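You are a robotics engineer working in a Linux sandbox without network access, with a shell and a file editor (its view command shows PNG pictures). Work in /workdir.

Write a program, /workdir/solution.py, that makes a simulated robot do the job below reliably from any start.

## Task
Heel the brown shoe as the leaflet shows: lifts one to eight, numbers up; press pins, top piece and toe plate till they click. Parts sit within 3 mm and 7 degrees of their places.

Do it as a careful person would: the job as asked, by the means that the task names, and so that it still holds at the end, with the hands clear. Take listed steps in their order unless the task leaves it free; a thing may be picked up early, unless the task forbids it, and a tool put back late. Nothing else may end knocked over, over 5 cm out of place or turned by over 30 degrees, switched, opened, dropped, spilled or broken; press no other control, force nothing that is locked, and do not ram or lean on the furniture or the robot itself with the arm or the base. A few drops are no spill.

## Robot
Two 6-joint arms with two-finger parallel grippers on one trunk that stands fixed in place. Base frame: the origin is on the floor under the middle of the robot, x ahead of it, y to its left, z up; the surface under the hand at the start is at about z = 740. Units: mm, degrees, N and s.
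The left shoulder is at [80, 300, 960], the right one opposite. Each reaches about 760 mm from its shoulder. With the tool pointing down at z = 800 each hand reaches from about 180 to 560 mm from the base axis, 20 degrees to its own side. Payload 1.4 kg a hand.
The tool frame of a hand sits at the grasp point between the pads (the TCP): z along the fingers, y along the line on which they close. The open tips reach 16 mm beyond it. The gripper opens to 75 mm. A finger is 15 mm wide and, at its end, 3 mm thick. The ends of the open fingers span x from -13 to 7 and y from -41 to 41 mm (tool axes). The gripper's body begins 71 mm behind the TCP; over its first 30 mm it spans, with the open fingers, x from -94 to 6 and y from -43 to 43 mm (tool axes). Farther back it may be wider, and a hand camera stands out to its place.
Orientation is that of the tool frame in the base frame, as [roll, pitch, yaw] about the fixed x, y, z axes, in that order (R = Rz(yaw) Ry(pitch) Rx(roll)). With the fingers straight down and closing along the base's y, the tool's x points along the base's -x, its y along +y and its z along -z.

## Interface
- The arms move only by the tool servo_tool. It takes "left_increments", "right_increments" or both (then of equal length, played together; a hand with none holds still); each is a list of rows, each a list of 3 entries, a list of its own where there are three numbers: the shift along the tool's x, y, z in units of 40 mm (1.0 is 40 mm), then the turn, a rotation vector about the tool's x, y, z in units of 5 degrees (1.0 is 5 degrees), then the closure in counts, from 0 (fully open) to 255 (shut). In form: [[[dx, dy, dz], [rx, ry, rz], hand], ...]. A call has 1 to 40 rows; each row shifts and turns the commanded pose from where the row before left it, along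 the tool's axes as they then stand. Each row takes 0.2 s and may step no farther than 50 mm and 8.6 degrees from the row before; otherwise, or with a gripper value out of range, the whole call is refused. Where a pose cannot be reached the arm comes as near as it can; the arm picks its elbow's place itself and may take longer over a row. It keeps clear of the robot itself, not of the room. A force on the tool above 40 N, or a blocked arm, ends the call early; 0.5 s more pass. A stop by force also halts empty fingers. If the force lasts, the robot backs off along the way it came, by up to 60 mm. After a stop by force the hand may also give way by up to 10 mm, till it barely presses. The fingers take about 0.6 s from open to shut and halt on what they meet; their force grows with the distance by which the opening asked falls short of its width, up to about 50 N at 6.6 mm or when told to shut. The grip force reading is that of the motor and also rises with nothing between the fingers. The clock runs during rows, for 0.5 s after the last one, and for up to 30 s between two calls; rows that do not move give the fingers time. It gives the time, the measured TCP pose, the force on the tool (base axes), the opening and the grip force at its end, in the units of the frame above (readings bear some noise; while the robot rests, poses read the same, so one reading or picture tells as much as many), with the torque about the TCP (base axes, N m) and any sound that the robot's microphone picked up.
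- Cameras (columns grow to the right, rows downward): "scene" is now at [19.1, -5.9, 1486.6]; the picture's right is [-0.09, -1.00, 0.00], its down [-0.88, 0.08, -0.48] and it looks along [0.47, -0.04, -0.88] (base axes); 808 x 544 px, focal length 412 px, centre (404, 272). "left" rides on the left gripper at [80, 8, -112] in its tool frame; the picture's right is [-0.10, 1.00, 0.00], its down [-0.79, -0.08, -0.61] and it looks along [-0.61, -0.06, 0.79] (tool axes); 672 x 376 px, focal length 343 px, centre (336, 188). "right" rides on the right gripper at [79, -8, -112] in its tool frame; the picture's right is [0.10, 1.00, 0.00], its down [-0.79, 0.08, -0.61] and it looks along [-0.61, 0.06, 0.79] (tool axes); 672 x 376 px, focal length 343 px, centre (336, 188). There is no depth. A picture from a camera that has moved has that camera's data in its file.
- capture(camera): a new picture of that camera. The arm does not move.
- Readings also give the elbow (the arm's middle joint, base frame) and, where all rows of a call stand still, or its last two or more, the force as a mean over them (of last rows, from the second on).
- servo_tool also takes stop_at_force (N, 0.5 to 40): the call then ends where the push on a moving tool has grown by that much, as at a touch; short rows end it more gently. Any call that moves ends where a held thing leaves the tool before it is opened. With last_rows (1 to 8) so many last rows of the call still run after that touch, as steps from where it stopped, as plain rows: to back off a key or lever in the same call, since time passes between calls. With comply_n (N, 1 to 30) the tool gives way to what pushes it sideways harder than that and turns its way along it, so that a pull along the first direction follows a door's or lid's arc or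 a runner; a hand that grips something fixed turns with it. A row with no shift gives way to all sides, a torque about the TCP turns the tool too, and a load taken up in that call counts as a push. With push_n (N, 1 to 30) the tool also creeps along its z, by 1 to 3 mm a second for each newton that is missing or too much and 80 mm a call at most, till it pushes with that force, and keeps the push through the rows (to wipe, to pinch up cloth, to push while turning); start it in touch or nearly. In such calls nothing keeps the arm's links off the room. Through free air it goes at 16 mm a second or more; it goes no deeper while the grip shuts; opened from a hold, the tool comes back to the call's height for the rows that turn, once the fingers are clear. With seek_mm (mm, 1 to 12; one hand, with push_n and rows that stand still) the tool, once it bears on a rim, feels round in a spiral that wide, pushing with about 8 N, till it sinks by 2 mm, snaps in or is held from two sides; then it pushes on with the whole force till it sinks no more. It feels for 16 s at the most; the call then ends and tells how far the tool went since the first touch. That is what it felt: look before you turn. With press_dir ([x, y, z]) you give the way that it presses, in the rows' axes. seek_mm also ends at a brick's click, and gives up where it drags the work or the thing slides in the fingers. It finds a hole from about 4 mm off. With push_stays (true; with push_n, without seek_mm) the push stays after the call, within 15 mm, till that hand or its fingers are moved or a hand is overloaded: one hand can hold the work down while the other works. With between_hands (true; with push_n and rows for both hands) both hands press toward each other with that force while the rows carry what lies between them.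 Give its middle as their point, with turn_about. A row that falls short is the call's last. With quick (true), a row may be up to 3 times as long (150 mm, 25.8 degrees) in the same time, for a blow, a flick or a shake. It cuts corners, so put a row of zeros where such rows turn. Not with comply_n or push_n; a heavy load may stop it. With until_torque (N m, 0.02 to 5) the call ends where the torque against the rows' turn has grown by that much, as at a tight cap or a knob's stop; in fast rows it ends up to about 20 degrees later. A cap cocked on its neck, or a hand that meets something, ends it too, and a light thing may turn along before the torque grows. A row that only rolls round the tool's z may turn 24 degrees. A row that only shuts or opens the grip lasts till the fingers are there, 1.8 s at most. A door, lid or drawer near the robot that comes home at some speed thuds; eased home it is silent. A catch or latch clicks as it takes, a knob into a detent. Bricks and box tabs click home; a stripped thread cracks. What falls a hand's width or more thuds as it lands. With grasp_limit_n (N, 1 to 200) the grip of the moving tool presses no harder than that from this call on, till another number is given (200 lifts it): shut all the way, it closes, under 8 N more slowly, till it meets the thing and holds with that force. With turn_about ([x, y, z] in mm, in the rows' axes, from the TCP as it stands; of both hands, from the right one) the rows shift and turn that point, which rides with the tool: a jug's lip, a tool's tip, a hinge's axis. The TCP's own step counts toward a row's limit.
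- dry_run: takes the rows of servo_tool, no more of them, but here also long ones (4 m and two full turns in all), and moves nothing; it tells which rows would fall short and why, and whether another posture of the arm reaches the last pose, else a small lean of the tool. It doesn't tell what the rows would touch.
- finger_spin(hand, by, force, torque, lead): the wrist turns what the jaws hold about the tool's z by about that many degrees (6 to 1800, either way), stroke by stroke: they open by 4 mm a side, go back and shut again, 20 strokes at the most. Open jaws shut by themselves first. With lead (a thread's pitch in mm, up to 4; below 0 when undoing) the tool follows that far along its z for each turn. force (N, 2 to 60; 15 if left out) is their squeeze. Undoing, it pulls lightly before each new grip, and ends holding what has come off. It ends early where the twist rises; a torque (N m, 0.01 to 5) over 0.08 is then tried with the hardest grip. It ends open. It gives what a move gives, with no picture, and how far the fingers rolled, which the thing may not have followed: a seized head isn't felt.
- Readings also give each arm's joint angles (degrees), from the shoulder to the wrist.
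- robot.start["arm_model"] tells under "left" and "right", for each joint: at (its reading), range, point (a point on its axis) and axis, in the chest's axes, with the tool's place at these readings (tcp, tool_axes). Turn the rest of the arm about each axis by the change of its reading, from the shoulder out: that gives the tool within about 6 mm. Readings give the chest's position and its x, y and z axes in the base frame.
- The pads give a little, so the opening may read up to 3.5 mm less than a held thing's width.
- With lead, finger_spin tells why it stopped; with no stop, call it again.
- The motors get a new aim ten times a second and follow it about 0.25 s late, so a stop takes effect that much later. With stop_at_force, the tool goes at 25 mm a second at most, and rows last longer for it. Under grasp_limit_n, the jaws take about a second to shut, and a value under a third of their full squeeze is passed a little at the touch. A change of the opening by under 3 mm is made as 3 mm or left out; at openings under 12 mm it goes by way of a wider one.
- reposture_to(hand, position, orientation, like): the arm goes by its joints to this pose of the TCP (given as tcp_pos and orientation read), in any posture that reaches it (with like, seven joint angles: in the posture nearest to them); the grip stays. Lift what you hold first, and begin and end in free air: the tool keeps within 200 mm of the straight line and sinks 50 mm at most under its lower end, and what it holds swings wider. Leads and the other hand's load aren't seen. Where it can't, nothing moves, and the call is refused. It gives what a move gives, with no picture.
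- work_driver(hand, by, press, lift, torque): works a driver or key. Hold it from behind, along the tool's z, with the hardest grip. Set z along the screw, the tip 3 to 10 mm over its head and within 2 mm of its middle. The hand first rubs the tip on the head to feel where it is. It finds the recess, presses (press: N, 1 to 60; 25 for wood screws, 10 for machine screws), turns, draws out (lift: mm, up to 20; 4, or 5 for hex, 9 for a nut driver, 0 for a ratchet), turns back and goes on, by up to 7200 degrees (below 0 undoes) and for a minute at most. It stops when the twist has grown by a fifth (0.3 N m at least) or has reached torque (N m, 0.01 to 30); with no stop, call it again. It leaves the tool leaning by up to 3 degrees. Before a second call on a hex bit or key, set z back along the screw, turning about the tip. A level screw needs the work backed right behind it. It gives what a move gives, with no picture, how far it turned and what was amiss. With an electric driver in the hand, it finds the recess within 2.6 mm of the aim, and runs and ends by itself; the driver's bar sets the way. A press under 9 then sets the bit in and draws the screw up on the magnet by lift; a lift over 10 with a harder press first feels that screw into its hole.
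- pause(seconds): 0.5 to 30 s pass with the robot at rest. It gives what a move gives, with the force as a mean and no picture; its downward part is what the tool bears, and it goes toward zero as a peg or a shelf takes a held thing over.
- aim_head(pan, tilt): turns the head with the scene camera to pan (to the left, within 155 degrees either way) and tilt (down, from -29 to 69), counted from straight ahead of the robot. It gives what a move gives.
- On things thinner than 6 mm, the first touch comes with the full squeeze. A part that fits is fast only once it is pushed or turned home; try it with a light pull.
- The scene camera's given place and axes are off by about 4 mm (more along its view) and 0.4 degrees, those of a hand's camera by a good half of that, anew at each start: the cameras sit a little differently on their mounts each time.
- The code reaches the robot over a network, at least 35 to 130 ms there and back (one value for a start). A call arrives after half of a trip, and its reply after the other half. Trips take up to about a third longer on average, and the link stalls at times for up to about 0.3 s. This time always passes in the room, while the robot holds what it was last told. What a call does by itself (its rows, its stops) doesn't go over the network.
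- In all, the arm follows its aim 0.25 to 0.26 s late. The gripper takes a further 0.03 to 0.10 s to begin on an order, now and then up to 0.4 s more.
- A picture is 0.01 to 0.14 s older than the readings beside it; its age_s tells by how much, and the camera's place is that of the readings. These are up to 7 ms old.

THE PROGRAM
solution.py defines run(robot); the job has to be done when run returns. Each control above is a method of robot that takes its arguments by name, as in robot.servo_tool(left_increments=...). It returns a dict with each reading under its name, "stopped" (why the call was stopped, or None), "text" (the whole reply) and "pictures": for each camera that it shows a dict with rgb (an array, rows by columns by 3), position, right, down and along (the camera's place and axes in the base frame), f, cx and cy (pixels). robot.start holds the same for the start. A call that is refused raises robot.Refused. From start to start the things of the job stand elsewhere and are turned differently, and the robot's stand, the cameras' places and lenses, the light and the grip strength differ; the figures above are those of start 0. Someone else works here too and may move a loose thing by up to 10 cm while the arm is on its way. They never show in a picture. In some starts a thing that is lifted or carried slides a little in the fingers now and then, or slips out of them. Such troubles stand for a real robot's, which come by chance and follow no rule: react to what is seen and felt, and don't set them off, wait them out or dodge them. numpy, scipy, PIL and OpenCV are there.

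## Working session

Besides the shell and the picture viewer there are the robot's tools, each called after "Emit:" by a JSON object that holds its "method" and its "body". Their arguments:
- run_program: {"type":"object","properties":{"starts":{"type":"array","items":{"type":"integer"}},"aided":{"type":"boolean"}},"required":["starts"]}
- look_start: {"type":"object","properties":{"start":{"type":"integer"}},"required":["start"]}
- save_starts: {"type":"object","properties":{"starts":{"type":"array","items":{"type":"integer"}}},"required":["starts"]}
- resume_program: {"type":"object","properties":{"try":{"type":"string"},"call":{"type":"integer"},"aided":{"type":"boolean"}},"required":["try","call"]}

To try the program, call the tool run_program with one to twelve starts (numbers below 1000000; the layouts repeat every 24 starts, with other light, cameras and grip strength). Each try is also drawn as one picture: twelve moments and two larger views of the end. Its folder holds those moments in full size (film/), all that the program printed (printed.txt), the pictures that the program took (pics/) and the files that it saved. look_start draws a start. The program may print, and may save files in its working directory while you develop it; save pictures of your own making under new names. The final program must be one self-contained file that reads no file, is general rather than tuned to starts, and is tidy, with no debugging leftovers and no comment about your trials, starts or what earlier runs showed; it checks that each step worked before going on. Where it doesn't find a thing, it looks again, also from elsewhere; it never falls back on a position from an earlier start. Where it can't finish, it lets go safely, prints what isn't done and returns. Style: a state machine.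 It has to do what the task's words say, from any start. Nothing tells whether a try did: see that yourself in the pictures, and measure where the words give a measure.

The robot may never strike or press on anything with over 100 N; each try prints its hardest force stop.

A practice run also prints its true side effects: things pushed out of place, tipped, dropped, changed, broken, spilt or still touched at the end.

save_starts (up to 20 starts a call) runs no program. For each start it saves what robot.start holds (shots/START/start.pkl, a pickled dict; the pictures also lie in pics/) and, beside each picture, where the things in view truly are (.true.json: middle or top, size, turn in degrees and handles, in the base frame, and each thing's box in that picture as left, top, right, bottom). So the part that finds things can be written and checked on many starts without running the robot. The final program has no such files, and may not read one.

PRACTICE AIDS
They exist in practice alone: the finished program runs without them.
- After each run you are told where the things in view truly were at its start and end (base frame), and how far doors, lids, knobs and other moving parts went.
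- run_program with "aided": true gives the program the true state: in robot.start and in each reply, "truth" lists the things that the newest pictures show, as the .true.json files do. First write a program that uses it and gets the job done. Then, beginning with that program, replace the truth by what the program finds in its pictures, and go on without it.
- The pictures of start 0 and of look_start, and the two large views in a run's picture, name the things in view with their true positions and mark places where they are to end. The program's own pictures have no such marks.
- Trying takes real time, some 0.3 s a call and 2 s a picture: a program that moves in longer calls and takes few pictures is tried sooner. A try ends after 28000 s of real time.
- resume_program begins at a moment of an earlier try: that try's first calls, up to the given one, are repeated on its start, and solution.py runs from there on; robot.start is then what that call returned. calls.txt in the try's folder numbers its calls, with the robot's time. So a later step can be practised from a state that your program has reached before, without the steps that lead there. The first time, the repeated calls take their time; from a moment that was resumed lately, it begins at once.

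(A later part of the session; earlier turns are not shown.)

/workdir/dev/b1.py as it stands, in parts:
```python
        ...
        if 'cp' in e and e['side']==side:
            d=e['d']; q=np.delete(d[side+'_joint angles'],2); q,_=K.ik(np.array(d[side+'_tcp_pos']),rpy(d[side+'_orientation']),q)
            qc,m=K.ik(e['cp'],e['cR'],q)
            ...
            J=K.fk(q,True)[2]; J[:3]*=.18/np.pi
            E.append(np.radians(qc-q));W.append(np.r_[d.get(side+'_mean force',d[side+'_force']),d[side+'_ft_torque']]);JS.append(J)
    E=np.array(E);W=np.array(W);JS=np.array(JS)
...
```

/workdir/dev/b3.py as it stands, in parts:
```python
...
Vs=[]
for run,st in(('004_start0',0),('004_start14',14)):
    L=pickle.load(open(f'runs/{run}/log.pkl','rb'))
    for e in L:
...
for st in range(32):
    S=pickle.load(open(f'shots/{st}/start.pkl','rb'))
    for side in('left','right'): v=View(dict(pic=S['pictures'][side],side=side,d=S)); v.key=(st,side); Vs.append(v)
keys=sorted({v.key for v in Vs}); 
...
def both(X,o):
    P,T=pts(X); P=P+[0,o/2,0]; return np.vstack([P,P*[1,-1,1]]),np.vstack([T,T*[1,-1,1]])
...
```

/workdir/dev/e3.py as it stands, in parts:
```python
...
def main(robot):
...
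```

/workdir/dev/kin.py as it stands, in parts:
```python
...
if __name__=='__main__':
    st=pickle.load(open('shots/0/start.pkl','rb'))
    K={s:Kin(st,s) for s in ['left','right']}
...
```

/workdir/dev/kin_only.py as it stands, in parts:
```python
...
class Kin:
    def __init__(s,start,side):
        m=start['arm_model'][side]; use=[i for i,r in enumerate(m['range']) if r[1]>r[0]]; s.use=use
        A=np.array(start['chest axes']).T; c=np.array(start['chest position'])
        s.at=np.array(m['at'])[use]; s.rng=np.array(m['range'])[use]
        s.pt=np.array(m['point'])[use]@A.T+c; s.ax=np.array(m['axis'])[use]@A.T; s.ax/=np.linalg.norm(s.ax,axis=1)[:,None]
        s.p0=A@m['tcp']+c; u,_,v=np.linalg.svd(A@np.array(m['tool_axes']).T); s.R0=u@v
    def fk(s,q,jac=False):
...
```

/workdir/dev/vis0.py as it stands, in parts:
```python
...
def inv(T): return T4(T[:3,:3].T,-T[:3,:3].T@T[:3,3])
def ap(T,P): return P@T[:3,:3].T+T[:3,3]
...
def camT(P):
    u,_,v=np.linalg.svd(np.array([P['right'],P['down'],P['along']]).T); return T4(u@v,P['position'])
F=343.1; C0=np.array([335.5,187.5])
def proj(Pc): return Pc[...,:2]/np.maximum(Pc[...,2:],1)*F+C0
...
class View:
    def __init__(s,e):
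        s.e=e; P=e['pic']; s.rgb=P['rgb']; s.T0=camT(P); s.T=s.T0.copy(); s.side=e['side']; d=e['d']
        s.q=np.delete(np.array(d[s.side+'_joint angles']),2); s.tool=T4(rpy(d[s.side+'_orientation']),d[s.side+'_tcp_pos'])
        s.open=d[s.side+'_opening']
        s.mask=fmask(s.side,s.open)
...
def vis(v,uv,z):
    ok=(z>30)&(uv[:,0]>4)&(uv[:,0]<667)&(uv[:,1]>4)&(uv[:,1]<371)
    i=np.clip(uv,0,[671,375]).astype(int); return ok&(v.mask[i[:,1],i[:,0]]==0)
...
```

```bash
mkdir -p /workdir/src; cd /workdir; cat > src/1_geometry.py <<'E'
"""Heels the brown shoe: two pins, lifts one to eight, the top piece and the toe plate.

The hand cameras find each thing by its outline. One Kalman filter holds the places of the
things together with the errors of the arms, and every picture refines both. A state machine
(class Job) takes the parts in the leaflet's order and checks each step before the next.
Units: mm, degrees, N. Poses are 4 x 4 matrices; a step is a small shift and turn (6 numbers).
"""
import itertools
from typing import NamedTuple

import cv2
import numpy as np

RAD = np.pi / 180
UP = np.array([0.0, 0.0, 1.0])


# ---------------------------------------------------------------- rigid motions

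def unit(vectors):
    return vectors / (np.linalg.norm(vectors, axis=-1, keepdims=True) + 1e-12)


def turn(vector):
    return cv2.Rodrigues(np.asarray(vector, float) * RAD)[0]


def turn_of(rotation):
    return cv2.Rodrigues(np.ascontiguousarray(rotation))[0].ravel() / RAD


def squared_up(axes):
    """The rotation whose columns are nearest to the three given axes."""
    u, _, v = np.linalg.svd(np.array(axes, float).T)
    return u @ v


def pose(rotation, position=(0, 0, 0)):
    result = np.eye(4)
    result[:3, :3], result[:3, 3] = rotation, position
    return result


def shift(x=0.0, y=0.0, z=0.0):
    return pose(np.eye(3), (x, y, z))


def spin(x=0.0, y=0.0, z=0.0):
    return pose(turn((x, y, z)))


def inverse(frame):
    return pose(frame[:3, :3].T, -frame[:3, :3].T @ frame[:3, 3])


def carry(frame, points):
    return np.asarray(points, float) @ frame[:3, :3].T + frame[:3, 3]


def step(values):
    return pose(turn(values[3:]), values[:3])


def step_between(first, second):
    change = inverse(first) @ second
    return np.r_[change[:3, 3], turn_of(change[:3, :3])]


def adjoint(frame):
    """Takes a step in the frame's own axes to the same motion about the outer origin."""
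    result = np.zeros((6, 6))
    result[:3, :3] = result[3:, 3:] = frame[:3, :3]
    result[:3, 3:] = np.cross(frame[:3, 3], frame[:3, :3].T).T * RAD
    return result


def heading(vector):
    return np.arctan2(vector[1], vector[0]) / RAD


def lean_of(frame):
    return np.arccos(np.clip(frame[2, 2], -1, 1)) / RAD


def levelled(frame):
    return pose(turn(UP * heading(frame[:3, 0])), frame[:3, 3])


E
cat > src/2_shapes.py <<'E'
# ---------------------------------------------------------------- shapes of the things
# Flat things and the shoe: origin on the top face between the two holes, x toward the back of
# the heel. Pins: origin at the lower end, z along the pin.

BOARD_Z = 749.0
REST_HEIGHT = 9.0
BLOCK_HEIGHT = 15.8
SEAT_HEIGHT = 122.4
LIFT_THICKNESS = 4.0
PIN_LENGTH, PIN_RADIUS, PIN_DEPTH = 51.0, 2.5, 14.0
HOLE_X, BREAST_X, BLOCK_HOLE_X = 11.0, -23.0, 22.5
TOE = np.array([-210.1, -4.0, 36.1])

SOLE = [
    (-124.7, 46.4, 36.1), (-133.2, 47.5, 36.1), (-143.4, 48.0, 36.1), (-156.1, 47.1, 36.1),
    (-166.4, 45.5, 36.1), (-176.4, 43.3, 36.1), (-188.7, 38.8, 36.1), (-203.5, 32.1, 36.1),
    (-211.2, 27.9, 36.1), (-225.0, 19.3, 36.1), (-229.5, 15.4, 36.1), (-233.6, 9.7, 36.1),
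    (-233.6, -15.7, 36.1), (-228.4, -23.4, 36.1), (-221.1, -28.5, 36.1), (-213.1, -33.1, 36.1),
    (-198.8, -39.8, 36.1), (-190.6, -42.6, 36.1), (-177.1, -46.2, 36.1), (-167.5, -46.8, 36.1),
    (-144.1, -46.3, 36.1), (-133.3, -44.1, 36.1), (-122.5, -39.2, 36.1), (-112.9, -34.8, 34.6),
    (-98.0, -29.2, 29.3), (-84.2, -24.8, 22.3), (-75.8, -24.0, 17.6), (-65.9, -24.4, 12.2),
    (-56.9, -25.2, 7.7), (-48.7, -26.1, 4.3), (-41.7, -26.9, 2.0), (-34.5, -28.0, 0.7),
    (-25.8, -29.8, 0), (-17.3, -31.5, 0), (-9.6, -32.7, 0), (23.2, -32.6, 0), (31.4, -30.3, 0),
    (39.6, -25.8, 0), (44.4, -21.6, 0), (48.3, -15.5, 0), (51.4, -5.9, 0), (51.5, 5.4, 0),
    (50.2, 10.5, 0), (47.4, 17.7, 0), (41.8, 24.7, 0), (32.2, 30.3, 0), (22.9, 32.9, 0),
    (11.2, 34.0, 0), (2.8, 34.5, 0), (-12.9, 34.5, 0), (-29.2, 34.0, 0.1), (-37.4, 33.7, 1.0),
    (-45.7, 33.8, 3.4), (-54.1, 34.1, 6.5), (-62.4, 34.5, 10.2), (-70.5, 35.2, 14.6),
    (-78.3, 36.1, 19.1), (-85.6, 37.6, 23.1), (-101.3, 42.0, 30.7), (-109.2, 43.8, 33.4),
    (-117.8, 45.4, 35.6)]
PLATE_HALF = [(7.2, 33.0), (-8.0, 24.7), (-17.1, 18.3), (-21.4, 11.9)]

# The hand, in its tool frame; a finger's y counts from its inner face.
FINGERTIP = np.array([2.5, 0.0, 16.0])
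FINGER_LINES = [((6.15, 2.31, 15.14), (6.31, 7.22, -12.88), 12),
                ((6.31, 7.22, -12.88), (6.70, 20.09, -44.59), 16),
                ((-2.37, -0.04, 16.80), (-16.80, -0.09, 1.31), 10),
                ((-16.80, -0.09, 1.31), (-48.40, 1.85, -35.20), 12)]
FINGER_HULL = [(6, 0, 16), (6, 2.5, 15), (-2, 0, 16), (-17, 0, 1), (-78, 2, -70), (6.5, 7.2, -13),
               (7, 0, -70), (7, 20, -45), (7, 24, -56), (7, 24, -70)]


def both_fingers(points, opening):
    points = np.asarray(points, float) + (0, opening / 2, 0)
    return [points, points * (1, -1, 1)]


def along_line(start, end, count):
    start, end = np.array(start, float), np.array(end, float)
    shares = (np.arange(count)[:, None] + 0.5) / count
    return start + shares * (end - start), np.tile(unit(end - start), (count, 1))


def joined(pieces):
    return tuple(np.concatenate(column) for column in zip(*pieces))


class Slab:
    """A plate with a counterclockwise outline and round marks (holes or rivets)."""

    def __init__(self, outline, thickness, marks, radius, colour, spacing=2.5, depth=None):
        self.outline = np.array([(*corner, 0)[:3] for corner in outline], float)
        self.thickness, self.colour = thickness, colour
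        self.rim, self.rim_way = joined(
            along_line(a, b, max(1, round(np.linalg.norm(b - a) / spacing)))
            for a, b in zip(self.outline, np.roll(self.outline, -1, 0)))
        ring = np.array([turn(UP * angle)[:, 0] for angle in range(0, 360, 30)])
        self.marks = [(mark + radius * ring, np.cross(UP, ring)) for mark in np.array(marks, float)]
        self.corners = np.vstack([self.outline, self.outline - UP * (depth or thickness)])
        self.middle = (self.outline.min(0) + self.outline.max(0)) / 2
        self.size = np.ptp(self.outline, axis=0)
        self.doubt = np.r_[0.1, 0.1, 0.1, 25 / self.size[1], 25 / self.size[0], 8 / self.size.max()]

    def edges(self, eye, focal):
        """Points and directions of the edges that stand apart when seen from the eye."""
        sight = eye - self.rim
        wall = unit(np.cross(sight, self.rim_way))[:, 2] * self.thickness
        wall *= focal / np.linalg.norm(sight, axis=1)
        lower = wall > 3.5
        upper = (lower | (wall < 0.6)) & (unit(sight)[:, 2] > 0.15)
        return joined([(self.rim[upper], self.rim_way[upper]), *self.marks,
                       (self.rim[lower] - UP * self.thickness, self.rim_way[lower])])

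    def hulls(self):
        return [self.corners]


class Rod:
    """A pin with chamfered ends."""
    corners = np.array(list(itertools.product((-2, 2), (-2, 2), (0, PIN_LENGTH))), float)
    middle = UP * PIN_LENGTH / 2
    doubt = np.array([0.15, 0.15, 0.4, 0.5, 0.5, 1000])

    def edges(self, eye, focal):
        side = unit(np.cross(UP, eye))
        pieces = [along_line(way * PIN_RADIUS + 2 * UP, way * PIN_RADIUS + (PIN_LENGTH - 2) * UP, 30)
                  for way in (side, -side)]
        for end, outward in ((0, -UP), (PIN_LENGTH, UP)):
            sight = unit(eye - end * UP)
            ahead = unit(outward - sight * (outward @ sight))
            ways = np.array([turn(sight * angle) @ ahead for angle in range(-45, 46, 15)])
            radial = unit(ways * (1, 1, 0))
            face, shoulder = radial * (PIN_RADIUS - 1), radial * PIN_RADIUS - outward
            points = np.where(((face - shoulder) * ways).sum(1, keepdims=True) > 0, face, shoulder)
            pieces.append((points + end * UP, np.cross(sight, ways)))
        return joined(pieces)

    def hulls(self):
        return [self.corners]


class Fingers:
    """The two fingers of a hand at its present opening."""
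    middle = np.zeros(3)
    doubt = np.array([0.2, 0.2, 0.2, 0.2, 0.2, 0.2])
    opening = 0.0

    def edges(self, eye, focal):
        return joined(along_line(*line, count) for *ends, count in FINGER_LINES
                      for line in both_fingers(ends, self.opening))

    def hulls(self):
        return both_fingers(FINGER_HULL, self.opening)


def heel_outline(layer):
    radius = 31.0 - layer
    centre = BREAST_X + 72.55 - 2.6 * layer - radius
    back = [(centre + radius * np.cos(a), radius * np.sin(a)) for a in np.linspace(-90, 90, 25) * RAD]
    return [(BREAST_X, radius), (BREAST_X, -radius), *back]


HEEL_HOLES = [(-HOLE_X, 0, 0), (HOLE_X, 0, 0)]
RIVETS = [(0, -10, 0), (0, 10, 0)]
PINS = ["pin 1", "pin 2"]
LIFTS = [f"lift {number}" for number in range(1, 9)]
SHAPES = {
    "shoe": Slab(SOLE, 4.5, [*HEEL_HOLES, *(TOE + RIVETS)], 2.9, "tan", spacing=3.5, depth=50),
    "block": Slab([(42.5, 15), (-42.5, 15), (-42.5, -15), (42.5, -15)], BLOCK_HEIGHT, [], 0, "tan"),
    **{name: Slab(heel_outline(layer), LIFT_THICKNESS, HEEL_HOLES, 2.95, ("red", "tan")[layer % 2])
       for layer, name in enumerate(LIFTS, 1)},
    "top piece": Slab(heel_outline(9), 7.5, [], 0, "black"),
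    "toe plate": Slab(PLATE_HALF + [(x, -y) for x, y in PLATE_HALF[::-1]], 3.5, RIVETS, 2.7, "grey"),
    **{name: Rod() for name in PINS}}


E
cat > src/3_vision.py <<'E'
# ---------------------------------------------------------------- pictures

class Match(NamedTuple):
    """A shape fitted to a picture: its pose in the camera's frame, and how sure that is."""
    frame: np.ndarray
    pull: np.ndarray
    spread: np.ndarray
    share: float
    seen: float


class Picture:
    """A picture of a hand camera, in which shapes are searched for and fitted."""
    DIRECTIONS = 12
    HAND_ROW = 0.77

    def __init__(self, shot):
        self.focal = shot["f"]
        self.centre = np.array([shot["cx"], shot["cy"]]) - 0.5
        colours = cv2.GaussianBlur(np.asarray(shot["rgb"], np.float32), (0, 0), 0.7)
        colours = colours[:int(len(colours) * self.HAND_ROW)]
        self.colours = colours * np.float32(150 / max(np.percentile(colours.mean(2), 75), 40))
        self.size = np.array(colours.shape[1::-1])
        slopes = np.stack([cv2.Sobel(self.colours, -1, *order) for order in ((1, 0), (0, 1))], -1)
        strongest = (slopes ** 2).sum(-1).argmax(-1)
        slopes = np.take_along_axis(slopes, strongest[..., None, None], 2)[:, :, 0]
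        whole = slopes.astype(np.int16)
        rows, columns = np.nonzero(cv2.Canny(whole[..., 0].copy(), whole[..., 1].copy(), 24, 44, L2gradient=True))
        self.edge_pixels = np.c_[columns, rows]
        self.edge_ways = unit(slopes[rows, columns][:, ::-1] * (-1, 1))
        self.edge_maps = self.direction_maps(self.edge_pixels, self.edge_ways, self.size, 2.0)

    def project(self, points):
        return points[..., :2] / np.maximum(points[..., 2:], 5) * self.focal + self.centre

    def on_level(self, camera, pixels, height):
        rays = np.c_[(pixels - self.centre) / self.focal, np.ones(len(pixels))] @ camera[:3, :3].T
        return camera[:2, 3] + rays[:, :2] * (height - camera[2, 3]) / np.minimum(rays[:, 2:], -0.05)

    def sample(self, pixels):
        pixels = pixels.astype(np.float32)
        return cv2.remap(self.colours, pixels[..., 0], pixels[..., 1], cv2.INTER_CUBIC,
                         borderMode=cv2.BORDER_REPLICATE)

    def cover(self, hulls):
        """A mask of what the given convex bodies (in the camera's frame) hide."""
        mask = np.zeros(self.size[::-1], np.uint8)
        for hull in hulls:
            hull = hull[hull[:, 2] > 15]
            if len(hull) > 2:
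                cv2.fillConvexPoly(mask, cv2.convexHull(self.project(hull).round().astype(np.int32)), 1)
        return cv2.dilate(mask, np.ones((9, 9), np.uint8))

    def shows(self, points, hidden):
        pixels = self.project(points)
        inside = (points[:, 2] > 40) & (pixels > 4).all(1) & (pixels < self.size - 5).all(1)
        columns, rows = np.clip(pixels, 0, self.size - 1).astype(int).T
        return inside & (hidden[rows, columns] == 0)

    def bins(self, ways):
        return np.round(heading(ways.T) / 180 * self.DIRECTIONS).astype(int) % self.DIRECTIONS

    def direction_maps(self, cells, ways, size, slack):
        """For each direction, a map of how near an edge of about that direction is."""
        inside = (cells >= 0).all(1) & (cells < size).all(1)
        maps = []
        for angle in np.arange(self.DIRECTIONS) * np.pi / self.DIRECTIONS:
            chosen = cells[inside & (np.abs(ways @ (np.cos(angle), np.sin(angle))) > 0.95)]
            free = np.ones(size[::-1], np.uint8)
            free[chosen[:, 1], chosen[:, 0]] = 0
            distance = np.minimum(cv2.distanceTransform(free, cv2.DIST_L2, 3), 5 * slack)
            maps.append(np.exp(-0.5 * (distance / slack) ** 2))
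        return np.array(maps, np.float32)

    def outline(self, shape, frame, hidden):
        """Visible edge points: pixels, directions, pixel change per step, and the share in view."""
        points, ways = shape.edges(inverse(frame)[:3, 3], self.focal)
        shown = self.shows(carry(frame, points), hidden)
        points, ways = points[shown], ways[shown]
        pixels = self.project(carry(frame, points))
        moves = [*np.eye(3), *(np.cross(axis, points) * RAD for axis in np.eye(3)), ways]
        change = np.stack([self.project(carry(frame, points + 0.01 * move)) - pixels for move in moves], -1)
        return pixels, unit(change[..., 6]), change[..., :6] * 100, shown.mean()

    def edge_offsets(self, pixels, ways, reach):
        """How far across each model edge the picture's edge lies, and whether there is one."""
        offsets = np.arange(-reach - 1, reach + 1.01, 0.5)
        across = pixels[:, None] + offsets[:, None] * (ways[:, None, ::-1] * (-1, 1))
        profile = sum(self.sample(across + along * ways[:, None]) for along in (-1, 0, 1)) / 3
        slope = np.linalg.norm(profile[:, 2:] - profile[:, :-2], axis=2) / np.sqrt(3)
        before, here, after, offsets = slope[:, :-2], slope[:, 1:-1], slope[:, 2:], offsets[2:-2]
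        worth = np.minimum(here, 10) * np.exp(-0.5 * (offsets / (0.6 * reach)) ** 2)
        worth *= (here >= before) & (here > after) & (here > 2.5)
        best = np.arange(len(pixels)), worth.argmax(1)
        bend = np.minimum(before[best] - 2 * here[best] + after[best], -1e-6)
        fine = np.clip(0.25 * (before[best] - after[best]) / bend, -0.25, 0.25)
        return offsets[best[1]] + fine, worth[best] > 0

    def best_shift(self, pixels, ways, spread):
        reach = int(min(3.5 * np.sqrt(spread.diagonal().max()) + 2, 45))
        maps = np.pad(self.edge_maps, ((0, 0), (reach, reach), (reach, reach)))
        span = 2 * reach + 1
        votes = sum(maps[way, row:row + span, column:column + span]
                    for (column, row), way in zip(pixels.round().astype(int), self.bins(ways)))
        shifts = np.mgrid[:span, :span][::-1].reshape(2, -1).T - reach
        oddness = (shifts @ np.linalg.inv(spread) * shifts).sum(1)
        return shifts[(votes.ravel() / len(pixels) - 0.01 * oddness).argmax()]

    def fit(self, shape, expected, spread, hidden):
        """Fits the shape near the expected pose, whose covariance is spread."""
        pixels, ways, change, _ = self.outline(shape, expected, hidden)
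        if len(pixels) < 16:
            return None
        common = change.mean(0)
        wander = common @ spread @ common.T + 0.1 * np.eye(2)
        gain = spread @ common.T @ np.linalg.inv(wander)
        moved = gain @ self.best_shift(pixels, ways, wander)
        left = np.einsum("nij,jk,nik->n", change, spread - gain @ common @ spread, change).mean()
        stiffness = np.linalg.inv(spread + 1e-6 * np.eye(6))
        for reach in (10, 8, 6, 4, 3, 2, 2) if left > 25 else (5, 4, 3, 2, 2) if left > 2 else (3, 2, 2):
            pixels, ways, change, seen = self.outline(shape, expected @ step(moved), hidden)
            if len(pixels) < 16:
                return None
            misses, found = self.edge_offsets(pixels, ways, reach)
            slopes = np.einsum("ni,nij->nj", ways[:, ::-1] * (-1, 1), change)
            for scale in (reach / 2, reach / 4, reach / 5):
                weighted = slopes.T * found / (1 + (misses / scale) ** 2) / (reach / 4) ** 2
                better = np.linalg.solve(weighted @ slopes + stiffness, weighted @ misses - stiffness @ moved)
                moved, misses = moved + better, misses - slopes @ better
        frame = expected @ step(moved)
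        noise = np.linalg.inv(weighted @ slopes + 1e-3 * np.eye(6))
        depth = np.r_[inverse(frame)[:3, 3] * (0.05 if isinstance(shape, Rod) else 0.003), 0, 0, 0]
        return Match(frame, noise @ weighted @ misses, noise + np.diag(shape.doubt ** 2) + np.outer(depth, depth),
                     (found & (np.abs(misses) < 0.9)).mean(), seen)

    def candidates(self, camera, shapes, height, cell, count):
        """For each shape, the likeliest poses in which it lies flat with its origin at that height."""
        margin = int(max(np.linalg.norm(shape.outline - shape.middle, axis=1).max() for shape in shapes) / cell) + 2
        spots = self.on_level(camera, self.edge_pixels, height)
        spots = spots[np.linalg.norm(spots - camera[:2, 3], axis=1) < 1.8 * (camera[2, 3] - height)]
        if len(spots) < 20:
            return [[] for _ in shapes]
        low, size = spots.min(0), (np.ptp(spots, axis=0) / cell).astype(int) + 1
        levels, results = {}, []
        for shape in shapes:
            chosen = np.linspace(0, len(shape.rim) - 1, 44).astype(int)
            rises = (shape.rim[chosen, 2] / 12).round() * 12
            for rise in set(rises) - set(levels):
                spots = self.on_level(camera, self.edge_pixels, height + rise)
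                ways = unit(self.on_level(camera, self.edge_pixels + self.edge_ways, height + rise) - spots)
                cells = ((spots - low) / cell).round().astype(int) + margin
                levels[rise] = self.direction_maps(cells, ways, size + 2 * margin, 1.1)
            turns = [turn(UP * angle) for angle in range(0, 360, 8)]
            votes = np.zeros((len(turns), size[1], size[0]), np.float32)
            for plane, rotation in zip(votes, turns):
                cells = ((shape.rim[chosen] - shape.middle) @ rotation[:2].T / cell).round().astype(int) + margin
                for (x, y), way, rise in zip(cells, self.bins(shape.rim_way[chosen] @ rotation.T), rises):
                    plane += levels[rise][way, y:y + size[1], x:x + size[0]]
            best, found = votes.max(0), []
            while len(found) < count and best.max() > 0.5 * len(chosen):
                y, x = np.unravel_index(best.argmax(), best.shape)
                middle = pose(turns[votes[:, y, x].argmax()], (*(low + np.array([x, y]) * cell), height))
                found.append(middle @ shift(*-shape.middle[:2]))
                cv2.circle(best, (int(x), int(y)), 8, 0, -1)
            results.append(found)
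        return results

    def colour(self, shape, frame, hidden):
        """Names the colour of the shape's top face."""
        points = carry(frame, np.vstack([shape.middle + share * (shape.rim - shape.middle) for share in (0.7, 0.88)]))
        points = points[self.shows(points, hidden)]
        if not len(points):
            return None
        red, green, blue = np.median(self.sample(self.project(points)[None])[0], axis=0)
        if blue > 0.78 * red:
            return "black" if green < 75 else "grey"
        return "red" if green < 0.66 * red else "tan"


E
cat > src/4_world.py <<'E'
# ---------------------------------------------------------------- arms and things, as estimated

class Chain:
    """The kinematics of one arm, as its readings give them."""

    def __init__(self, start, side):
        model = start["arm_model"][side]
        self.joints = [index for index, (low, high) in enumerate(model["range"]) if high > low]
        chest = pose(squared_up(start["chest axes"]), start["chest position"])
        self.zero, self.limits, points, axes = (
            np.array(model[key], float)[self.joints] for key in ("at", "range", "point", "axis"))
        self.points, self.axes = carry(chest, points), unit(axes @ chest[:3, :3].T)
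        self.tool = chest @ pose(squared_up(model["tool_axes"]), model["tcp"])

    def forward(self, angles):
        """The tool's pose, and its motion about the origin for one degree of each joint."""
        rotation, position, axes, points = np.eye(3), np.zeros(3), [], []
        for axis, point, angle in zip(self.axes, self.points, angles - self.zero):
            axes.append(rotation @ axis)
            points.append(rotation @ point + position)
            rotation = rotation @ turn(axis * angle)
            position = points[-1] - rotation @ point
        return pose(rotation, position) @ self.tool, np.c_[np.cross(points, axes) * RAD, axes].T

    def solve(self, goal):
        """Joint angles for a pose of the tool, or None."""
        angles = self.zero.copy()
        angles[0] = heading(goal[:3, 3] - 150 * goal[:3, 2] - self.points[0])
        for _ in range(25):
            tool, motion = self.forward(angles)
            miss = step_between(tool, goal)
            if np.abs(miss).max() < 0.005:
                return angles
            weights = np.array([1, 1, 1, 4, 4, 4])
            slopes = adjoint(inverse(tool)) @ motion * weights[:, None]
            change = np.linalg.solve(slopes.T @ slopes + 0.01 * np.eye(6), slopes.T @ (miss * weights))
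            angles = angles + change * min(1, 25 / np.abs(change).max())
        return None


class Filter:
    """A Kalman filter over all unknown errors."""

    def __init__(self):
        self.values, self.spread = np.zeros(0), np.zeros((0, 0))

    def add(self, doubts):
        slots = slice(len(self.values), len(self.values) + len(doubts))
        self.values, self.spread = np.pad(self.values, (0, len(doubts))), np.pad(self.spread, (0, len(doubts)))
        self.fade(slots, 0, doubts)
        return slots

    def fade(self, slots, kept, doubts):
        """Keeps that share of what is known about the slots and adds new doubt."""
        kept = np.broadcast_to(kept, len(doubts))
        self.values[slots] *= kept
        self.spread[slots] *= kept[:, None]
        self.spread[:, slots] *= kept
        self.spread[slots, slots] += np.diag(np.square(doubts))

    def relation(self, viewer, body):
        """The body's pose in the viewer's frame, and how it steps with each unknown."""
        (origin, origin_slopes), (frame, slopes) = viewer.estimate(), body.estimate()
        return inverse(origin) @ frame, adjoint(inverse(frame)) @ (slopes - origin_slopes)

    def learn(self, camera, body, match, most_oddness=40):
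        """Takes in a match unless it is at odds with what is known."""
        before = self.values.copy()
        for _ in range(3):
            frame, slopes = self.relation(camera, body)
            news = step_between(frame, match.frame) + match.pull + slopes @ (self.values - before)
            weight = np.linalg.inv(slopes @ self.spread @ slopes.T + match.spread)
            gain = self.spread @ slopes.T @ weight
            self.values = before + gain @ news
        if news @ weight @ news > most_oddness:
            self.values = before
            return False
        self.spread -= gain @ slopes @ self.spread
        self.spread = (self.spread + self.spread.T) / 2
        return True

    def estimate(self):
        """The room itself, as the parent of all that lies free."""
        return np.eye(4), np.zeros((6, len(self.values)))


class Body:
    """Something with an uncertain pose on a parent: the room, a hand or another body."""

    def __init__(self, knowledge, name, shape):
        self.knowledge, self.name, self.shape = knowledge, name, shape
        self.slots = knowledge.add(np.zeros(6))
        self.parent, self.local = None, np.eye(4)

    def put(self, parent, local, doubts):
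        self.parent, self.local = parent, local
        self.knowledge.fade(self.slots, 0, doubts)

    def loosen(self, doubts):
        self.knowledge.fade(self.slots, 1, doubts)

    def hand_to(self, parent, doubts):
        """Leaves the body where it is, but lets it ride with another parent from now on."""
        knowledge = self.knowledge
        mapping = np.eye(len(knowledge.values))
        self.local, mapping[self.slots] = knowledge.relation(parent, self)
        self.parent = parent
        knowledge.values[self.slots] = 0
        knowledge.spread = mapping @ knowledge.spread @ mapping.T
        self.loosen(doubts)

    def estimate(self):
        origin, slopes = self.parent.estimate()
        frame = origin @ self.local @ step(self.knowledge.values[self.slots])
        slopes[:, self.slots] += adjoint(frame)
        return frame, slopes

    @property
    def frame(self):
        return self.estimate()[0]


class Hand:
    """Where a hand truly is: its readings, with joint offsets, sag, play and a shifted base."""
    PLAY = np.array([0.15, 0.1, 0.1, 0.15, 0.15, 0.15])

    def __init__(self, knowledge, start, side):
        self.knowledge, self.name, self.shape = knowledge, side, Fingers()
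        self.chain = Chain(start, side)
        self.offsets = knowledge.add([0.6, 1.5, 1.5, 3.5, 1.5, 2.0])
        self.sag = knowledge.add([0, 0.8, 1.2, 1.5, 1.0, 1.5])
        self.play = knowledge.add(self.PLAY)
        self.base = knowledge.add([12, 8, 10])
        self.read(start)
        self.last_angles = self.angles
        shot = start["pictures"][side]
        lens = pose(squared_up([shot["right"], shot["down"], shot["along"]]), shot["position"])
        self.camera = Body(knowledge, "camera", None)
        self.camera.put(self, inverse(self.reading) @ lens, [1.4, 1.4, 2.7, 0.25, 0.25, 0.25])

    def read(self, reply):
        roll, pitch, yaw = reply[self.name + "_orientation"]
        self.reading = shift(*reply[self.name + "_tcp_pos"]) @ spin(z=yaw) @ spin(y=pitch) @ spin(x=roll)
        angles = np.array(reply[self.name + "_joint angles"], float)[self.chain.joints]
        tool, motion = self.chain.forward(angles)
        slopes = adjoint(inverse(tool)) @ motion
        self.angles = angles + np.linalg.solve(slopes.T @ slopes + 0.1 * np.eye(6),
                                               slopes.T @ step_between(tool, self.reading))
        self.opening = self.shape.opening = reply[self.name + "_opening"]
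        self.force = np.array(reply.get(self.name + "_mean force", reply[self.name + "_force"]), float)

    def drift(self):
        """The play in the joints changes as they move."""
        moved = np.abs(self.angles - self.last_angles)
        lost = np.full(6, 0.01 + (np.linalg.norm(moved) / 25) ** 2)
        lost[0] += 0.03 + 2 * moved[0]
        kept = np.exp(-lost)
        self.knowledge.fade(self.play, kept, self.PLAY * np.sqrt(1 - kept ** 2))
        self.last_angles = self.angles

    def levers(self, angles):
        tool, motion = self.chain.forward(angles)
        return (adjoint(shift(*-tool[:3, 3])) @ motion)[2] / 7

    def joint_errors(self, levers):
        values = self.knowledge.values
        return values[self.offsets] + values[self.play] + values[self.sag] * levers

    def estimate(self, angles=None):
        angles = self.angles if angles is None else angles
        levers = self.levers(angles)
        tool, motion = self.chain.forward(angles + self.joint_errors(levers))
        base = shift(*self.knowledge.values[self.base])
        slopes = np.zeros((6, len(self.knowledge.values)))
        slopes[:, self.offsets] = slopes[:, self.play] = adjoint(base) @ motion
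        slopes[:, self.sag] = slopes[:, self.offsets] * levers
        slopes[:3, self.base] = np.eye(3)
        return base @ tool, slopes

    @property
    def frame(self):
        return self.estimate()[0]

    def angles_for(self, goal):
        """The readings at which the tool truly has that pose, or None."""
        angles = self.chain.solve(shift(*-self.knowledge.values[self.base]) @ goal)
        if angles is None:
            return None
        rough = angles - self.joint_errors(self.levers(angles))
        return angles - self.joint_errors(self.levers(rough))


class World:
    """All the things of the job, and how pictures tell where they are."""
    GOOD_SHARE = 0.6

    def __init__(self):
        self.room = Filter()
        self.things = {name: Body(self.room, name, shape) for name, shape in SHAPES.items()}
        self.shoe, self.block = self.things["shoe"], self.things["block"]
        self.buried = set()

    def known(self):
        return [thing for thing in self.things.values() if thing.parent and thing not in self.buried]

    def hidden(self, hand, picture, body):
        """A mask of what hides the body: the fingers and all things that reach higher."""
        def top(thing):
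            return thing.frame[2, 3] if thing is self.shoe else carry(thing.frame, thing.shape.corners)[:, 2].max()

        front = []
        if body is not hand:
            level = top(body) + 2
            front = [hand] + [thing for thing in self.things.values() if thing.parent and top(thing) > level]
        view = inverse(hand.camera.frame)
        return picture.cover([carry(view @ other.frame, hull) for other in front for hull in other.shape.hulls()])

    def match(self, hand, picture, body):
        expected, slopes = self.room.relation(hand.camera, body)
        return picture.fit(body.shape, expected, slopes @ self.room.spread @ slopes.T,
                           self.hidden(hand, picture, body))

    def track(self, hand, picture, body):
        """Looks for the body where it is expected; tells whether it is there."""
        match = self.match(hand, picture, body)
        return bool(match and match.share > self.GOOD_SHARE and match.seen > 0.2
                    and self.room.learn(hand.camera, body, match))

    def track_all(self, hand, picture):
        view = inverse(hand.camera.frame)
        nothing = picture.cover([])
        near = [thing for thing in self.known()
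                if picture.shows(carry(view @ thing.frame, thing.shape.corners), nothing).any()
                and np.linalg.norm((view @ thing.frame)[:3, 3]) < (260 if thing.name in PINS else 450)]
        return [thing for thing in near if self.track(hand, picture, thing)]

    def discover(self, hand, picture, things):
        """Searches the whole picture for flat things whose places are not known."""
        groups = [([self.shoe], SEAT_HEIGHT, 0.5, 5.0), ([self.block], BLOCK_HEIGHT, 0.5, 2.0),
                  ([thing for thing in things if thing not in (self.shoe, self.block)], 11.0, 6.0, 2.0)]
        found = []
        for group, height, height_doubt, cell in groups:
            group = [thing for thing in group if thing in things and thing.name not in PINS]
            if not group:
                continue
            doubts = [cell, cell, height_doubt, 0.2, 0.2, 5]
            options = []
            guesses = picture.candidates(hand.camera.frame, [t.shape for t in group], BOARD_Z + height, cell, 4)
            for thing, frames in zip(group, guesses):
                for frame in frames:
                    thing.put(self.room, frame, doubts)
                    match = self.match(hand, picture, thing)
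                    if match and match.share > 0.7 and match.seen > 0.65 and thing.shape.colour == picture.colour(
                            thing.shape, match.frame, self.hidden(hand, picture, thing)):
                        rise = (hand.camera.frame @ match.frame)[2, 3] - frame[2, 3]
                        options.append((match.share - (rise / 40) ** 2, thing, match))
                    thing.parent = None
            for _, thing, match in sorted(options, key=lambda option: -option[0]):
                frame = levelled(hand.camera.frame @ match.frame)
                frame[2, 3] = BOARD_Z + height
                taken = any(np.linalg.norm((other.frame - frame)[:3, 3]) < 20
                            for other in self.known() if other is not self.block and other.name not in PINS)
                if not thing.parent and not taken:
                    thing.put(self.room, frame, [40, 40, height_doubt, 0.2, 0.2, 15])
                    if self.room.learn(hand.camera, thing, match, 20):
                        found.append(thing)
                    else:
                        thing.parent = None
        return found


E
cat > dev/load.py <<'E'
import glob,pickle,time,sys
exec(compile(''.join(open(f).read() for f in sorted(glob.glob('/workdir/src/[0-9]_*.py'))),'/workdir/dev/main.py','exec'))
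open('/workdir/dev/main.py','w').write(''.join(open(f).read() for f in sorted(glob.glob('/workdir/src/[0-9]_*.py'))))
np.set_printoptions(precision=2,suppress=True,linewidth=170)
E
cat > dev/c1.py <<'E'
from load import *
for run,st in(('004_start0',0),('004_start14',14)):
    L=pickle.load(open(f'runs/{run}/log.pkl','rb')); S=pickle.load(open(f'shots/{st}/start.pkl','rb'))
    W=World(); H={s:Hand(W.room,S,s) for s in('left','right')}
    for s,h in H.items(): print('fingers',W.track(h,Picture(S['pictures'][s]),h),W.room.values[h.camera.slots])
    ids=[i for i,e in enumerate(L) if 'pic' in e and e['cam']!='scene']
    first=[65,45,67,85,87,155,133,157,175,177]
    for i in first+[i for i in ids if i not in first][::3]:
        e=L[i]; h=H[e['side']]; h.read(e['d']); h.drift(); t=time.time(); P=Picture(e['pic']); t1=time.time()
        seen=W.track_all(h,P); t2=time.time()
        miss=[t for t in W.things.values() if not t.parent] if W.shoe.parent else [W.shoe]
        f=W.discover(h,P,miss)
        if W.block in f:
            for n,x in zip(PINS,(-22.5,22.5)): W.things[n].put(W.block,shift(x,0,-BLOCK_HEIGHT),[.3,.3,.5,1,1,0])
        print(i,h.name[0],[t.name.replace('lift ','') for t in seen],'NEW',[t.name for t in f],'%.2f %.2f %.2f'%(t1-t,t2-t1,time.time()-t2))
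    for t in W.known(): print(t.name,t.frame[:3,3],turn_of(t.frame[:3,:3]))
    for h in H.values(): print(W.room.values[h.offsets],W.room.values[h.sag],W.room.values[h.base],W.room.values[h.camera.slots])
    if len(sys.argv)<2: break
E
python dev/c1.py
```

```text
fingers True [ 0.42  0.96 -1.03  0.02  0.04  0.14]
fingers True [ 0.09  0.33  0.3   0.    0.03 -0.  ]
65 l [] NEW [] 0.05 0.00 0.09
45 l [] NEW [] 0.05 0.00 0.09
67 l [] NEW [] 0.04 0.00 0.08
85 l [] NEW [] 0.04 0.00 0.08
87 l [] NEW [] 0.05 0.00 0.09
155 r [] NEW [] 0.05 0.00 0.08
133 r [] NEW [] 0.04 0.00 0.08
157 r [] NEW [] 0.04 0.00 0.08
175 r [] NEW [] 0.04 0.00 0.08
177 r [] NEW [] 0.04 0.00 0.08
1 l [] NEW [] 0.04 0.00 0.07
7 l [] NEW [] 0.04 0.00 0.02
13 l [] NEW [] 0.04 0.00 0.04
19 l [] NEW [] 0.04 0.00 0.02
25 l [] NEW [] 0.04 0.00 0.02
31 l [] NEW [] 0.04 0.00 0.02
37 l [] NEW [] 0.05 0.00 0.08
43 l [] NEW [] 0.04 0.00 0.07
51 l [] NEW [] 0.04 0.00 0.08
57 l [] NEW [] 0.04 0.00 0.08
63 l [] NEW [] 0.05 0.00 0.09
73 l [] NEW [] 0.04 0.00 0.00
79 l [] NEW [] 0.05 0.00 0.03
89 r [] NEW [] 0.04 0.00 0.02
95 r [] NEW [] 0.04 0.00 0.02
101 r [] NEW [] 0.04 0.00 0.02
107 r [] NEW [] 0.04 0.00 0.02
113 r [] NEW [] 0.04 0.00 0.02
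119 r [] NEW [] 0.04 0.00 0.02
125 r [] NEW [] 0.04 0.00 0.07
131 r [] NEW [] 0.04 0.00 0.07
139 r [] NEW [] 0.04 0.00 0.07
145 r [] NEW [] 0.04 0.00 0.07
151 r [] NEW [] 0.04 0.00 0.08
161 r [] NEW [] 0.04 0.00 0.00
167 r [] NEW [] 0.04 0.00 0.02
173 r [] NEW [] 0.04 0.00 0.02
[0. 0. 0. 0. 0. 0.] [0. 0. 0. 0. 0. 0.] [0. 0. 0.] [ 0.42  0.96 -1.03  0.02  0.04  0.14]
[0. 0. 0. 0. 0. 0.] [0. 0. 0. 0. 0. 0.] [0. 0. 0.] [ 0.09  0.33  0.3   0.    0.03 -0.  ]
```

```bash
cd /workdir; cat > dev/c2.py <<'E'
from load import *
L=pickle.load(open(f'runs/004_start0/log.pkl','rb')); S=pickle.load(open(f'shots/0/start.pkl','rb'))
ims=[]
for i in (65,155):
    W=World(); e=L[i]; h=Hand(W.room,S,e['side']); h.read(e['d']); P=Picture(e['pic'])
    im=np.clip(P.colours[...,::-1],0,255).astype(np.uint8).copy(); im[P.edge_pixels[:,1],P.edge_pixels[:,0]]=255
    print(step_between(h.camera.frame,pose(squared_up([e['pic'][k] for k in('right','down','along')]),e['pic']['position'])))
    for f in P.candidates(h.camera.frame,[W.shoe.shape],871.4,5,4)[0]:
        W.shoe.put(W.room,f,[5,5,.5,.2,.2,5]); m=W.match(h,P,W.shoe); print(f[:3,3],heading(f[:3,0]),m and m[3:],P.colour(W.shoe.shape,m.frame,W.hidden(h,P,W.shoe)))
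        for fr,c in((inverse(h.camera.frame)@f,(0,0,255)),(m.frame,(0,255,0))):
            for u in P.outline(W.shoe.shape,fr,W.hidden(h,P,W.shoe))[0]: cv2.circle(im,tuple(map(int,u.round())),1,c,-1)
    ims.append(im)
cv2.imwrite('v/s.png',np.hstack(ims))
E
python dev/c2.py
```

```text
[-0.03  0.16  0.35  0.06 -0.01  0.05]
[651.19 196.38 871.4 ] 32.0 (np.float64(0.47058823529411764), np.float64(0.6740088105726872)) tan
[625.07 273.79 871.4 ] 56.0 (np.float64(0.5375722543352601), np.float64(0.8046511627906977)) tan
[522.21 147.13 871.4 ] 104.0 (np.float64(0.4139194139194139), np.float64(0.9646643109540636)) tan
[603.79 201.71 871.4 ] 40.0 (np.float64(0.4933920704845815), np.float64(1.0)) tan
[-0.03 -0.23 -0.24 -0.02  0.03 -0.  ]
[658.45 252.84 871.4 ] 48.0 (np.float64(0.48066298342541436), np.float64(0.861904761904762)) tan
[445.86 -38.45 871.4 ] 88.0 (np.float64(0.38405797101449274), np.float64(0.770949720670391)) tan
[443.16 -83.81 871.4 ] 96.0 (np.float64(0.3469387755102041), np.float64(0.8212290502793296)) tan
[ 537.3 -259.2  871.4] -80.00000000000003 (np.float64(0.3969849246231156), np.float64(0.9004524886877828)) tan
```

View /workdir/v/s.png

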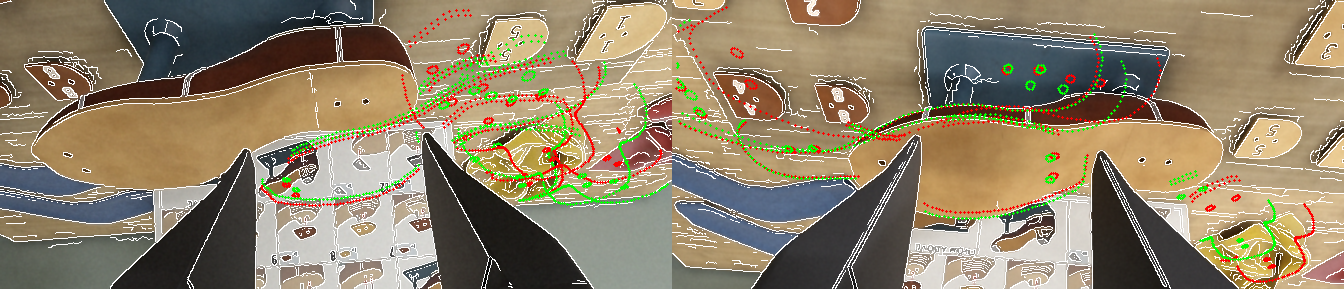

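```bash
cd /workdir; python - <<'E'
s=open('src/3_vision.py').read()
a=s.index("    def candidates("); b=s.index("    def colour(")
s=s[:a]+'''    def candidates(self, camera, shapes, height, cell, count):
        """For each shape, the likeliest poses in which it lies flat with its origin at that height."""
        spots = self.on_level(camera, self.edge_pixels, height)
        spots = spots[np.linalg.norm(spots - camera[:2, 3], axis=1) < 1.6 * (camera[2, 3] - height)]
        if len(spots) < 20:
            return [[] for _ in shapes]
        low, size = spots.min(0), (np.ptp(spots, axis=0) / cell).astype(int) + 1
        margin = int(max(np.linalg.norm(shape.size) for shape in shapes) / 2 / cell) + 2

        @functools.cache
        def maps_at(rise):
            spots = self.on_level(camera, self.edge_pixels, height + rise)
            ways = unit(self.on_level(camera, self.edge_pixels + self.edge_ways, height + rise) - spots)
            maps = self.direction_maps(((spots - low) / cell).round().astype(int) + margin, ways, size + 2 * margin, 1)
            return [*(maps - 0.7 * maps.mean(0)), -maps.max(0)]

        def votes(shape, rotation):
            chosen = np.linspace(0, len(shape.rim) - 1, 44).astype(int)
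            points = np.vstack([shape.rim[chosen], shape.plain])
            kinds = [*self.bins(shape.rim_way[chosen] @ rotation.T)] + [-1] * len(shape.plain)
            cells = ((points - shape.middle) @ rotation[:2].T / cell).round().astype(int) + margin
            return sum(maps_at(12 * round(z / 12))[kind][y:y + size[1], x:x + size[0]]
                       for (x, y), kind, z in zip(cells, kinds, points[:, 2])) / len(chosen)

        turns = [turn(UP * angle) for angle in range(0, 360, 6)]
        results = []
        for shape in shapes:
            scores = np.array([votes(shape, rotation) for rotation in turns])
            best, found = scores.max(0), []
            while len(found) < count and best.max() > 0.25:
                y, x = np.unravel_index(best.argmax(), best.shape)
                middle = pose(turns[scores[:, y, x].argmax()], (*(low + np.array([x, y]) * cell), height))
                found.append(middle @ shift(*-shape.middle[:2]))
                cv2.circle(best, (int(x), int(y)), 6, 0, -1)
            results.append(found)
        return results

'''+s[b:]
open('src/3_vision.py','w').write(s)
s=open('src/1_geometry.py').read().replace("import itertools","import functools\nimport itertools"); open('src/1_geometry.py','w').write(s)
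s=open('src/2_shapes.py').read()
s=s.replace("spacing=2.5, depth=None):","spacing=2.5, depth=None, plain=False):").replace("spacing=3.5, depth=50)","spacing=3.5, depth=50, plain=True)")
s=s.replace("        self.doubt = np.r_[0.1,","        self.plain = ((self.rim - self.middle) * (0.75, 0.35, 1) + self.middle)[:None if plain else 0:7]\n        self.doubt = np.r_[0.1,")
open('src/2_shapes.py','w').write(s)
E
python dev/c2.py; python dev/c1.py
```

```text
[-0.03  0.16  0.35  0.06 -0.01  0.05]
[509.26   2.12 871.4 ] 90.0 (np.float64(0.9917355371900827), np.float64(0.9416342412451362)) tan
[-0.03 -0.23 -0.24 -0.02  0.03 -0.  ]
fingers True [ 0.42  0.96 -1.03  0.02  0.04  0.14]
fingers True [ 0.09  0.33  0.3   0.    0.03 -0.  ]
65 l [] NEW ['shoe'] 0.04 0.00 0.06
45 l ['shoe'] NEW ['lift 5', 'lift 1', 'lift 3'] 0.04 0.01 0.80
67 l ['shoe', '5'] NEW ['block', 'lift 6', 'lift 2', 'toe plate', 'top piece', 'lift 8'] 0.04 0.01 0.73
85 l ['shoe', 'block', '8', 'top piece', 'toe plate'] NEW ['lift 4'] 0.04 0.04 0.20
87 l ['1'] NEW [] 0.04 0.02 0.09
155 r ['shoe', '6'] NEW [] 0.04 0.02 0.11
133 r ['shoe', '4', '6'] NEW [] 0.04 0.03 0.10
157 r ['shoe', 'block', '2', 'toe plate'] NEW ['lift 7'] 0.04 0.04 0.10
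175 r ['shoe', 'block', '2', 'toe plate'] NEW [] 0.04 0.04 0.00
177 r ['block', '2', '6', 'toe plate'] NEW [] 0.04 0.04 0.00
1 l ['3', 'top piece'] NEW [] 0.04 0.04 0.00
7 l ['3'] NEW [] 0.04 0.02 0.00
13 l ['3', '5'] NEW [] 0.04 0.03 0.00
19 l ['3', '5', '8', 'top piece'] NEW [] 0.05 0.04 0.00
25 l ['5', 'top piece'] NEW [] 0.04 0.03 0.00
31 l ['3'] NEW [] 0.04 0.02 0.00
37 l ['shoe', '3', 'top piece'] NEW [] 0.04 0.04 0.00
43 l ['shoe', '3', '5'] NEW [] 0.04 0.04 0.00
51 l ['shoe'] NEW [] 0.04 0.02 0.00
57 l ['block', 'toe plate'] NEW [] 0.04 0.03 0.00
63 l ['shoe'] NEW [] 0.04 0.01 0.00
73 l ['block', '3', 'pin 2'] NEW [] 0.04 0.04 0.00
79 l ['block', '2', '5', '6', 'toe plate', 'pin 1', 'pin 2'] NEW [] 0.04 0.07 0.00
89 r ['2', '4', '6', '7'] NEW [] 0.04 0.04 0.00
95 r ['4'] NEW [] 0.04 0.02 0.00
101 r ['2', '4', '6', '7'] NEW [] 0.04 0.04 0.00
107 r ['2', '4', 'toe plate'] NEW [] 0.04 0.03 0.00
113 r ['2', '7'] NEW [] 0.04 0.03 0.00
119 r ['4', '6'] NEW [] 0.04 0.02 0.00
125 r ['shoe', 'block', '2', '6', '7', 'toe plate'] NEW [] 0.04 0.05 0.00
131 r ['block', '2', '4', '6', '7', 'toe plate'] NEW [] 0.04 0.06 0.00
139 r ['shoe', 'block'] NEW [] 0.04 0.02 0.00
145 r ['shoe', '2', '4', '6', '7'] NEW [] 0.04 0.04 0.00
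151 r [] NEW [] 0.04 0.01 0.00
161 r ['block', '2', '4', '7', 'toe plate'] NEW [] 0.04 0.07 0.00
167 r ['2', 'toe plate'] NEW [] 0.04 0.03 0.00
173 r ['block', 'pin 1', 'pin 2'] NEW [] 0.04 0.04 0.00
shoe [508.5   15.03 871.71] [ 0.13 -0.04 90.02]
block [353.15 -87.45 764.23] [ 0.02 -0.15 89.58]
lift 1 [552.8 292.8 759.5] [ 0.04  0.05 90.06]
lift 2 [ 432.01 -293.57  761.9 ] [-0.19  0.23 89.7 ]
lift 3 [546.5  286.51 770.19] [ 0.44 -0.39 90.32]
lift 4 [ 546.72 -400.17  762.17] [-0.1   0.17 89.66]
lift 5 [548.5  184.69 764.66] [ 0.05  0.42 89.32]
lift 6 [ 547.12 -294.62  761.82] [ 0.35  0.36 89.07]
lift 7 [ 431.23 -399.33  762.19] [-0.18  0.17 89.67]
lift 8 [433.91 288.39 766.65] [-0.07 -0.26 90.18]
top piece [484.62  20.45 761.84] [ -0.17   0.19 -90.79]
toe plate [ 352.11 -190.37  761.37] [ 0.44  0.19 90.02]
pin 1 [ 353.17 -110.08  748.68] [ 0.15  0.09 89.58]
pin 2 [353.39 -64.99 748.66] [ 0.1   0.29 89.58]
[ 0.71  0.13 -1.6   3.16 -0.18  1.77] [ 0.    0.37 -0.91 -0.39 -1.12  0.29] [ 20.78   5.07 -10.77] [ 0.6   0.42 -0.54 -0.23  0.01  0.09]
[-0.58 -0.6  -0.04  4.56 -0.19  2.64] [ 0.   -0.5  -0.73 -0.28 -0.99 -0.49] [26.26 -0.77 -3.55] [ 0.46 -0.05 -0.22 -0.12 -0.1  -0.03]
```

```bash
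cd /workdir; cat > dev/b5.py <<'E'
from vis0 import *
V,par,vi,R,JJ,cam,counts=pickle.load(open('dev/a11.pkl','rb'))
BR={1:(540,270),2:(425,-315),3:(425,165),4:(540,-420),5:(540,165),6:(425,270),7:(425,-420),8:(540,-315),9:(345,5.2)}
ims={}
for k,(bx,by) in BR.items():
    yy,xx=np.mgrid[32:-32:-.25,-28:50:.25]; P=np.stack([bx-yy,by+23+xx,0*xx+(762 if k<9 else 765.7)],-1); acc=[];ws=[]
    for v in V:
        Pc=ap(inv(v.T),P.reshape(-1,3)); uv=proj(Pc); ok=vis(v,uv,Pc[:,2])
        if ok.mean()>.97 and Pc[:,2].mean()<260:
            g=uv.reshape(*xx.shape,2).astype(np.float32); acc.append(cv2.remap(v.rgb,g[...,0],g[...,1],cv2.INTER_CUBIC))
    ims[k]=np.mean(acc,0)
pickle.dump(ims,open('dev/b5.pkl','wb'))
I=[ims[k][...,::-1] for k in ims]+[ims[9]*2]
cv2.imwrite('v/s.png',np.vstack([np.hstack(I[:5]),np.hstack(I[5:])]))
for k in range(1,9):
    g=ims[k].mean(2); d=np.abs(g-np.median(g[60:200,40:200])); m=(d>.5*np.percentile(d[60:200,40:200],98)).astype(np.uint8)
    n,lab,st,c=cv2.connectedComponentsWithStats(m)
    print(k,[(-28+(s[0]+s[2]/2)/4,32-(s[1]+s[3]/2)/4,s[2]/4,s[3]/4) for s in st[1:].tolist() if 40<s[3]<90 and 30<s[2]<80])
E
python dev/b5.py
```

```text
1 [(-0.25, 13.0, 9.5, 14.0), (-0.25, -13.875, 9.5, 14.25)]
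2 [(0.125, 13.125, 10.25, 15.25), (0.0, -13.875, 10.5, 15.25)]
3 [(0.25, 13.25, 10.0, 14.5), (0.25, -13.875, 10.0, 14.75)]
4 [(0.0, 13.125, 11.5, 14.75), (0.0, -14.125, 11.5, 14.75)]
5 [(-23.25, 26.5, 9.5, 11.0), (-0.125, 13.125, 10.25, 14.25), (0.0, -13.875, 10.0, 14.25)]
6 [(0.5, 13.125, 10.5, 15.25), (0.5, -13.875, 10.5, 15.25)]
7 [(-0.125, 13.125, 9.75, 14.25), (-0.125, -13.875, 9.75, 14.25)]
8 [(0.125, 13.125, 10.75, 15.25), (0.25, -14.0, 10.5, 15.0)][ WARN:0@5.032] global loadsave.cpp:1063 imwrite_ Unsupported depth image for selected encoder is fallbacked to CV_8U.
```

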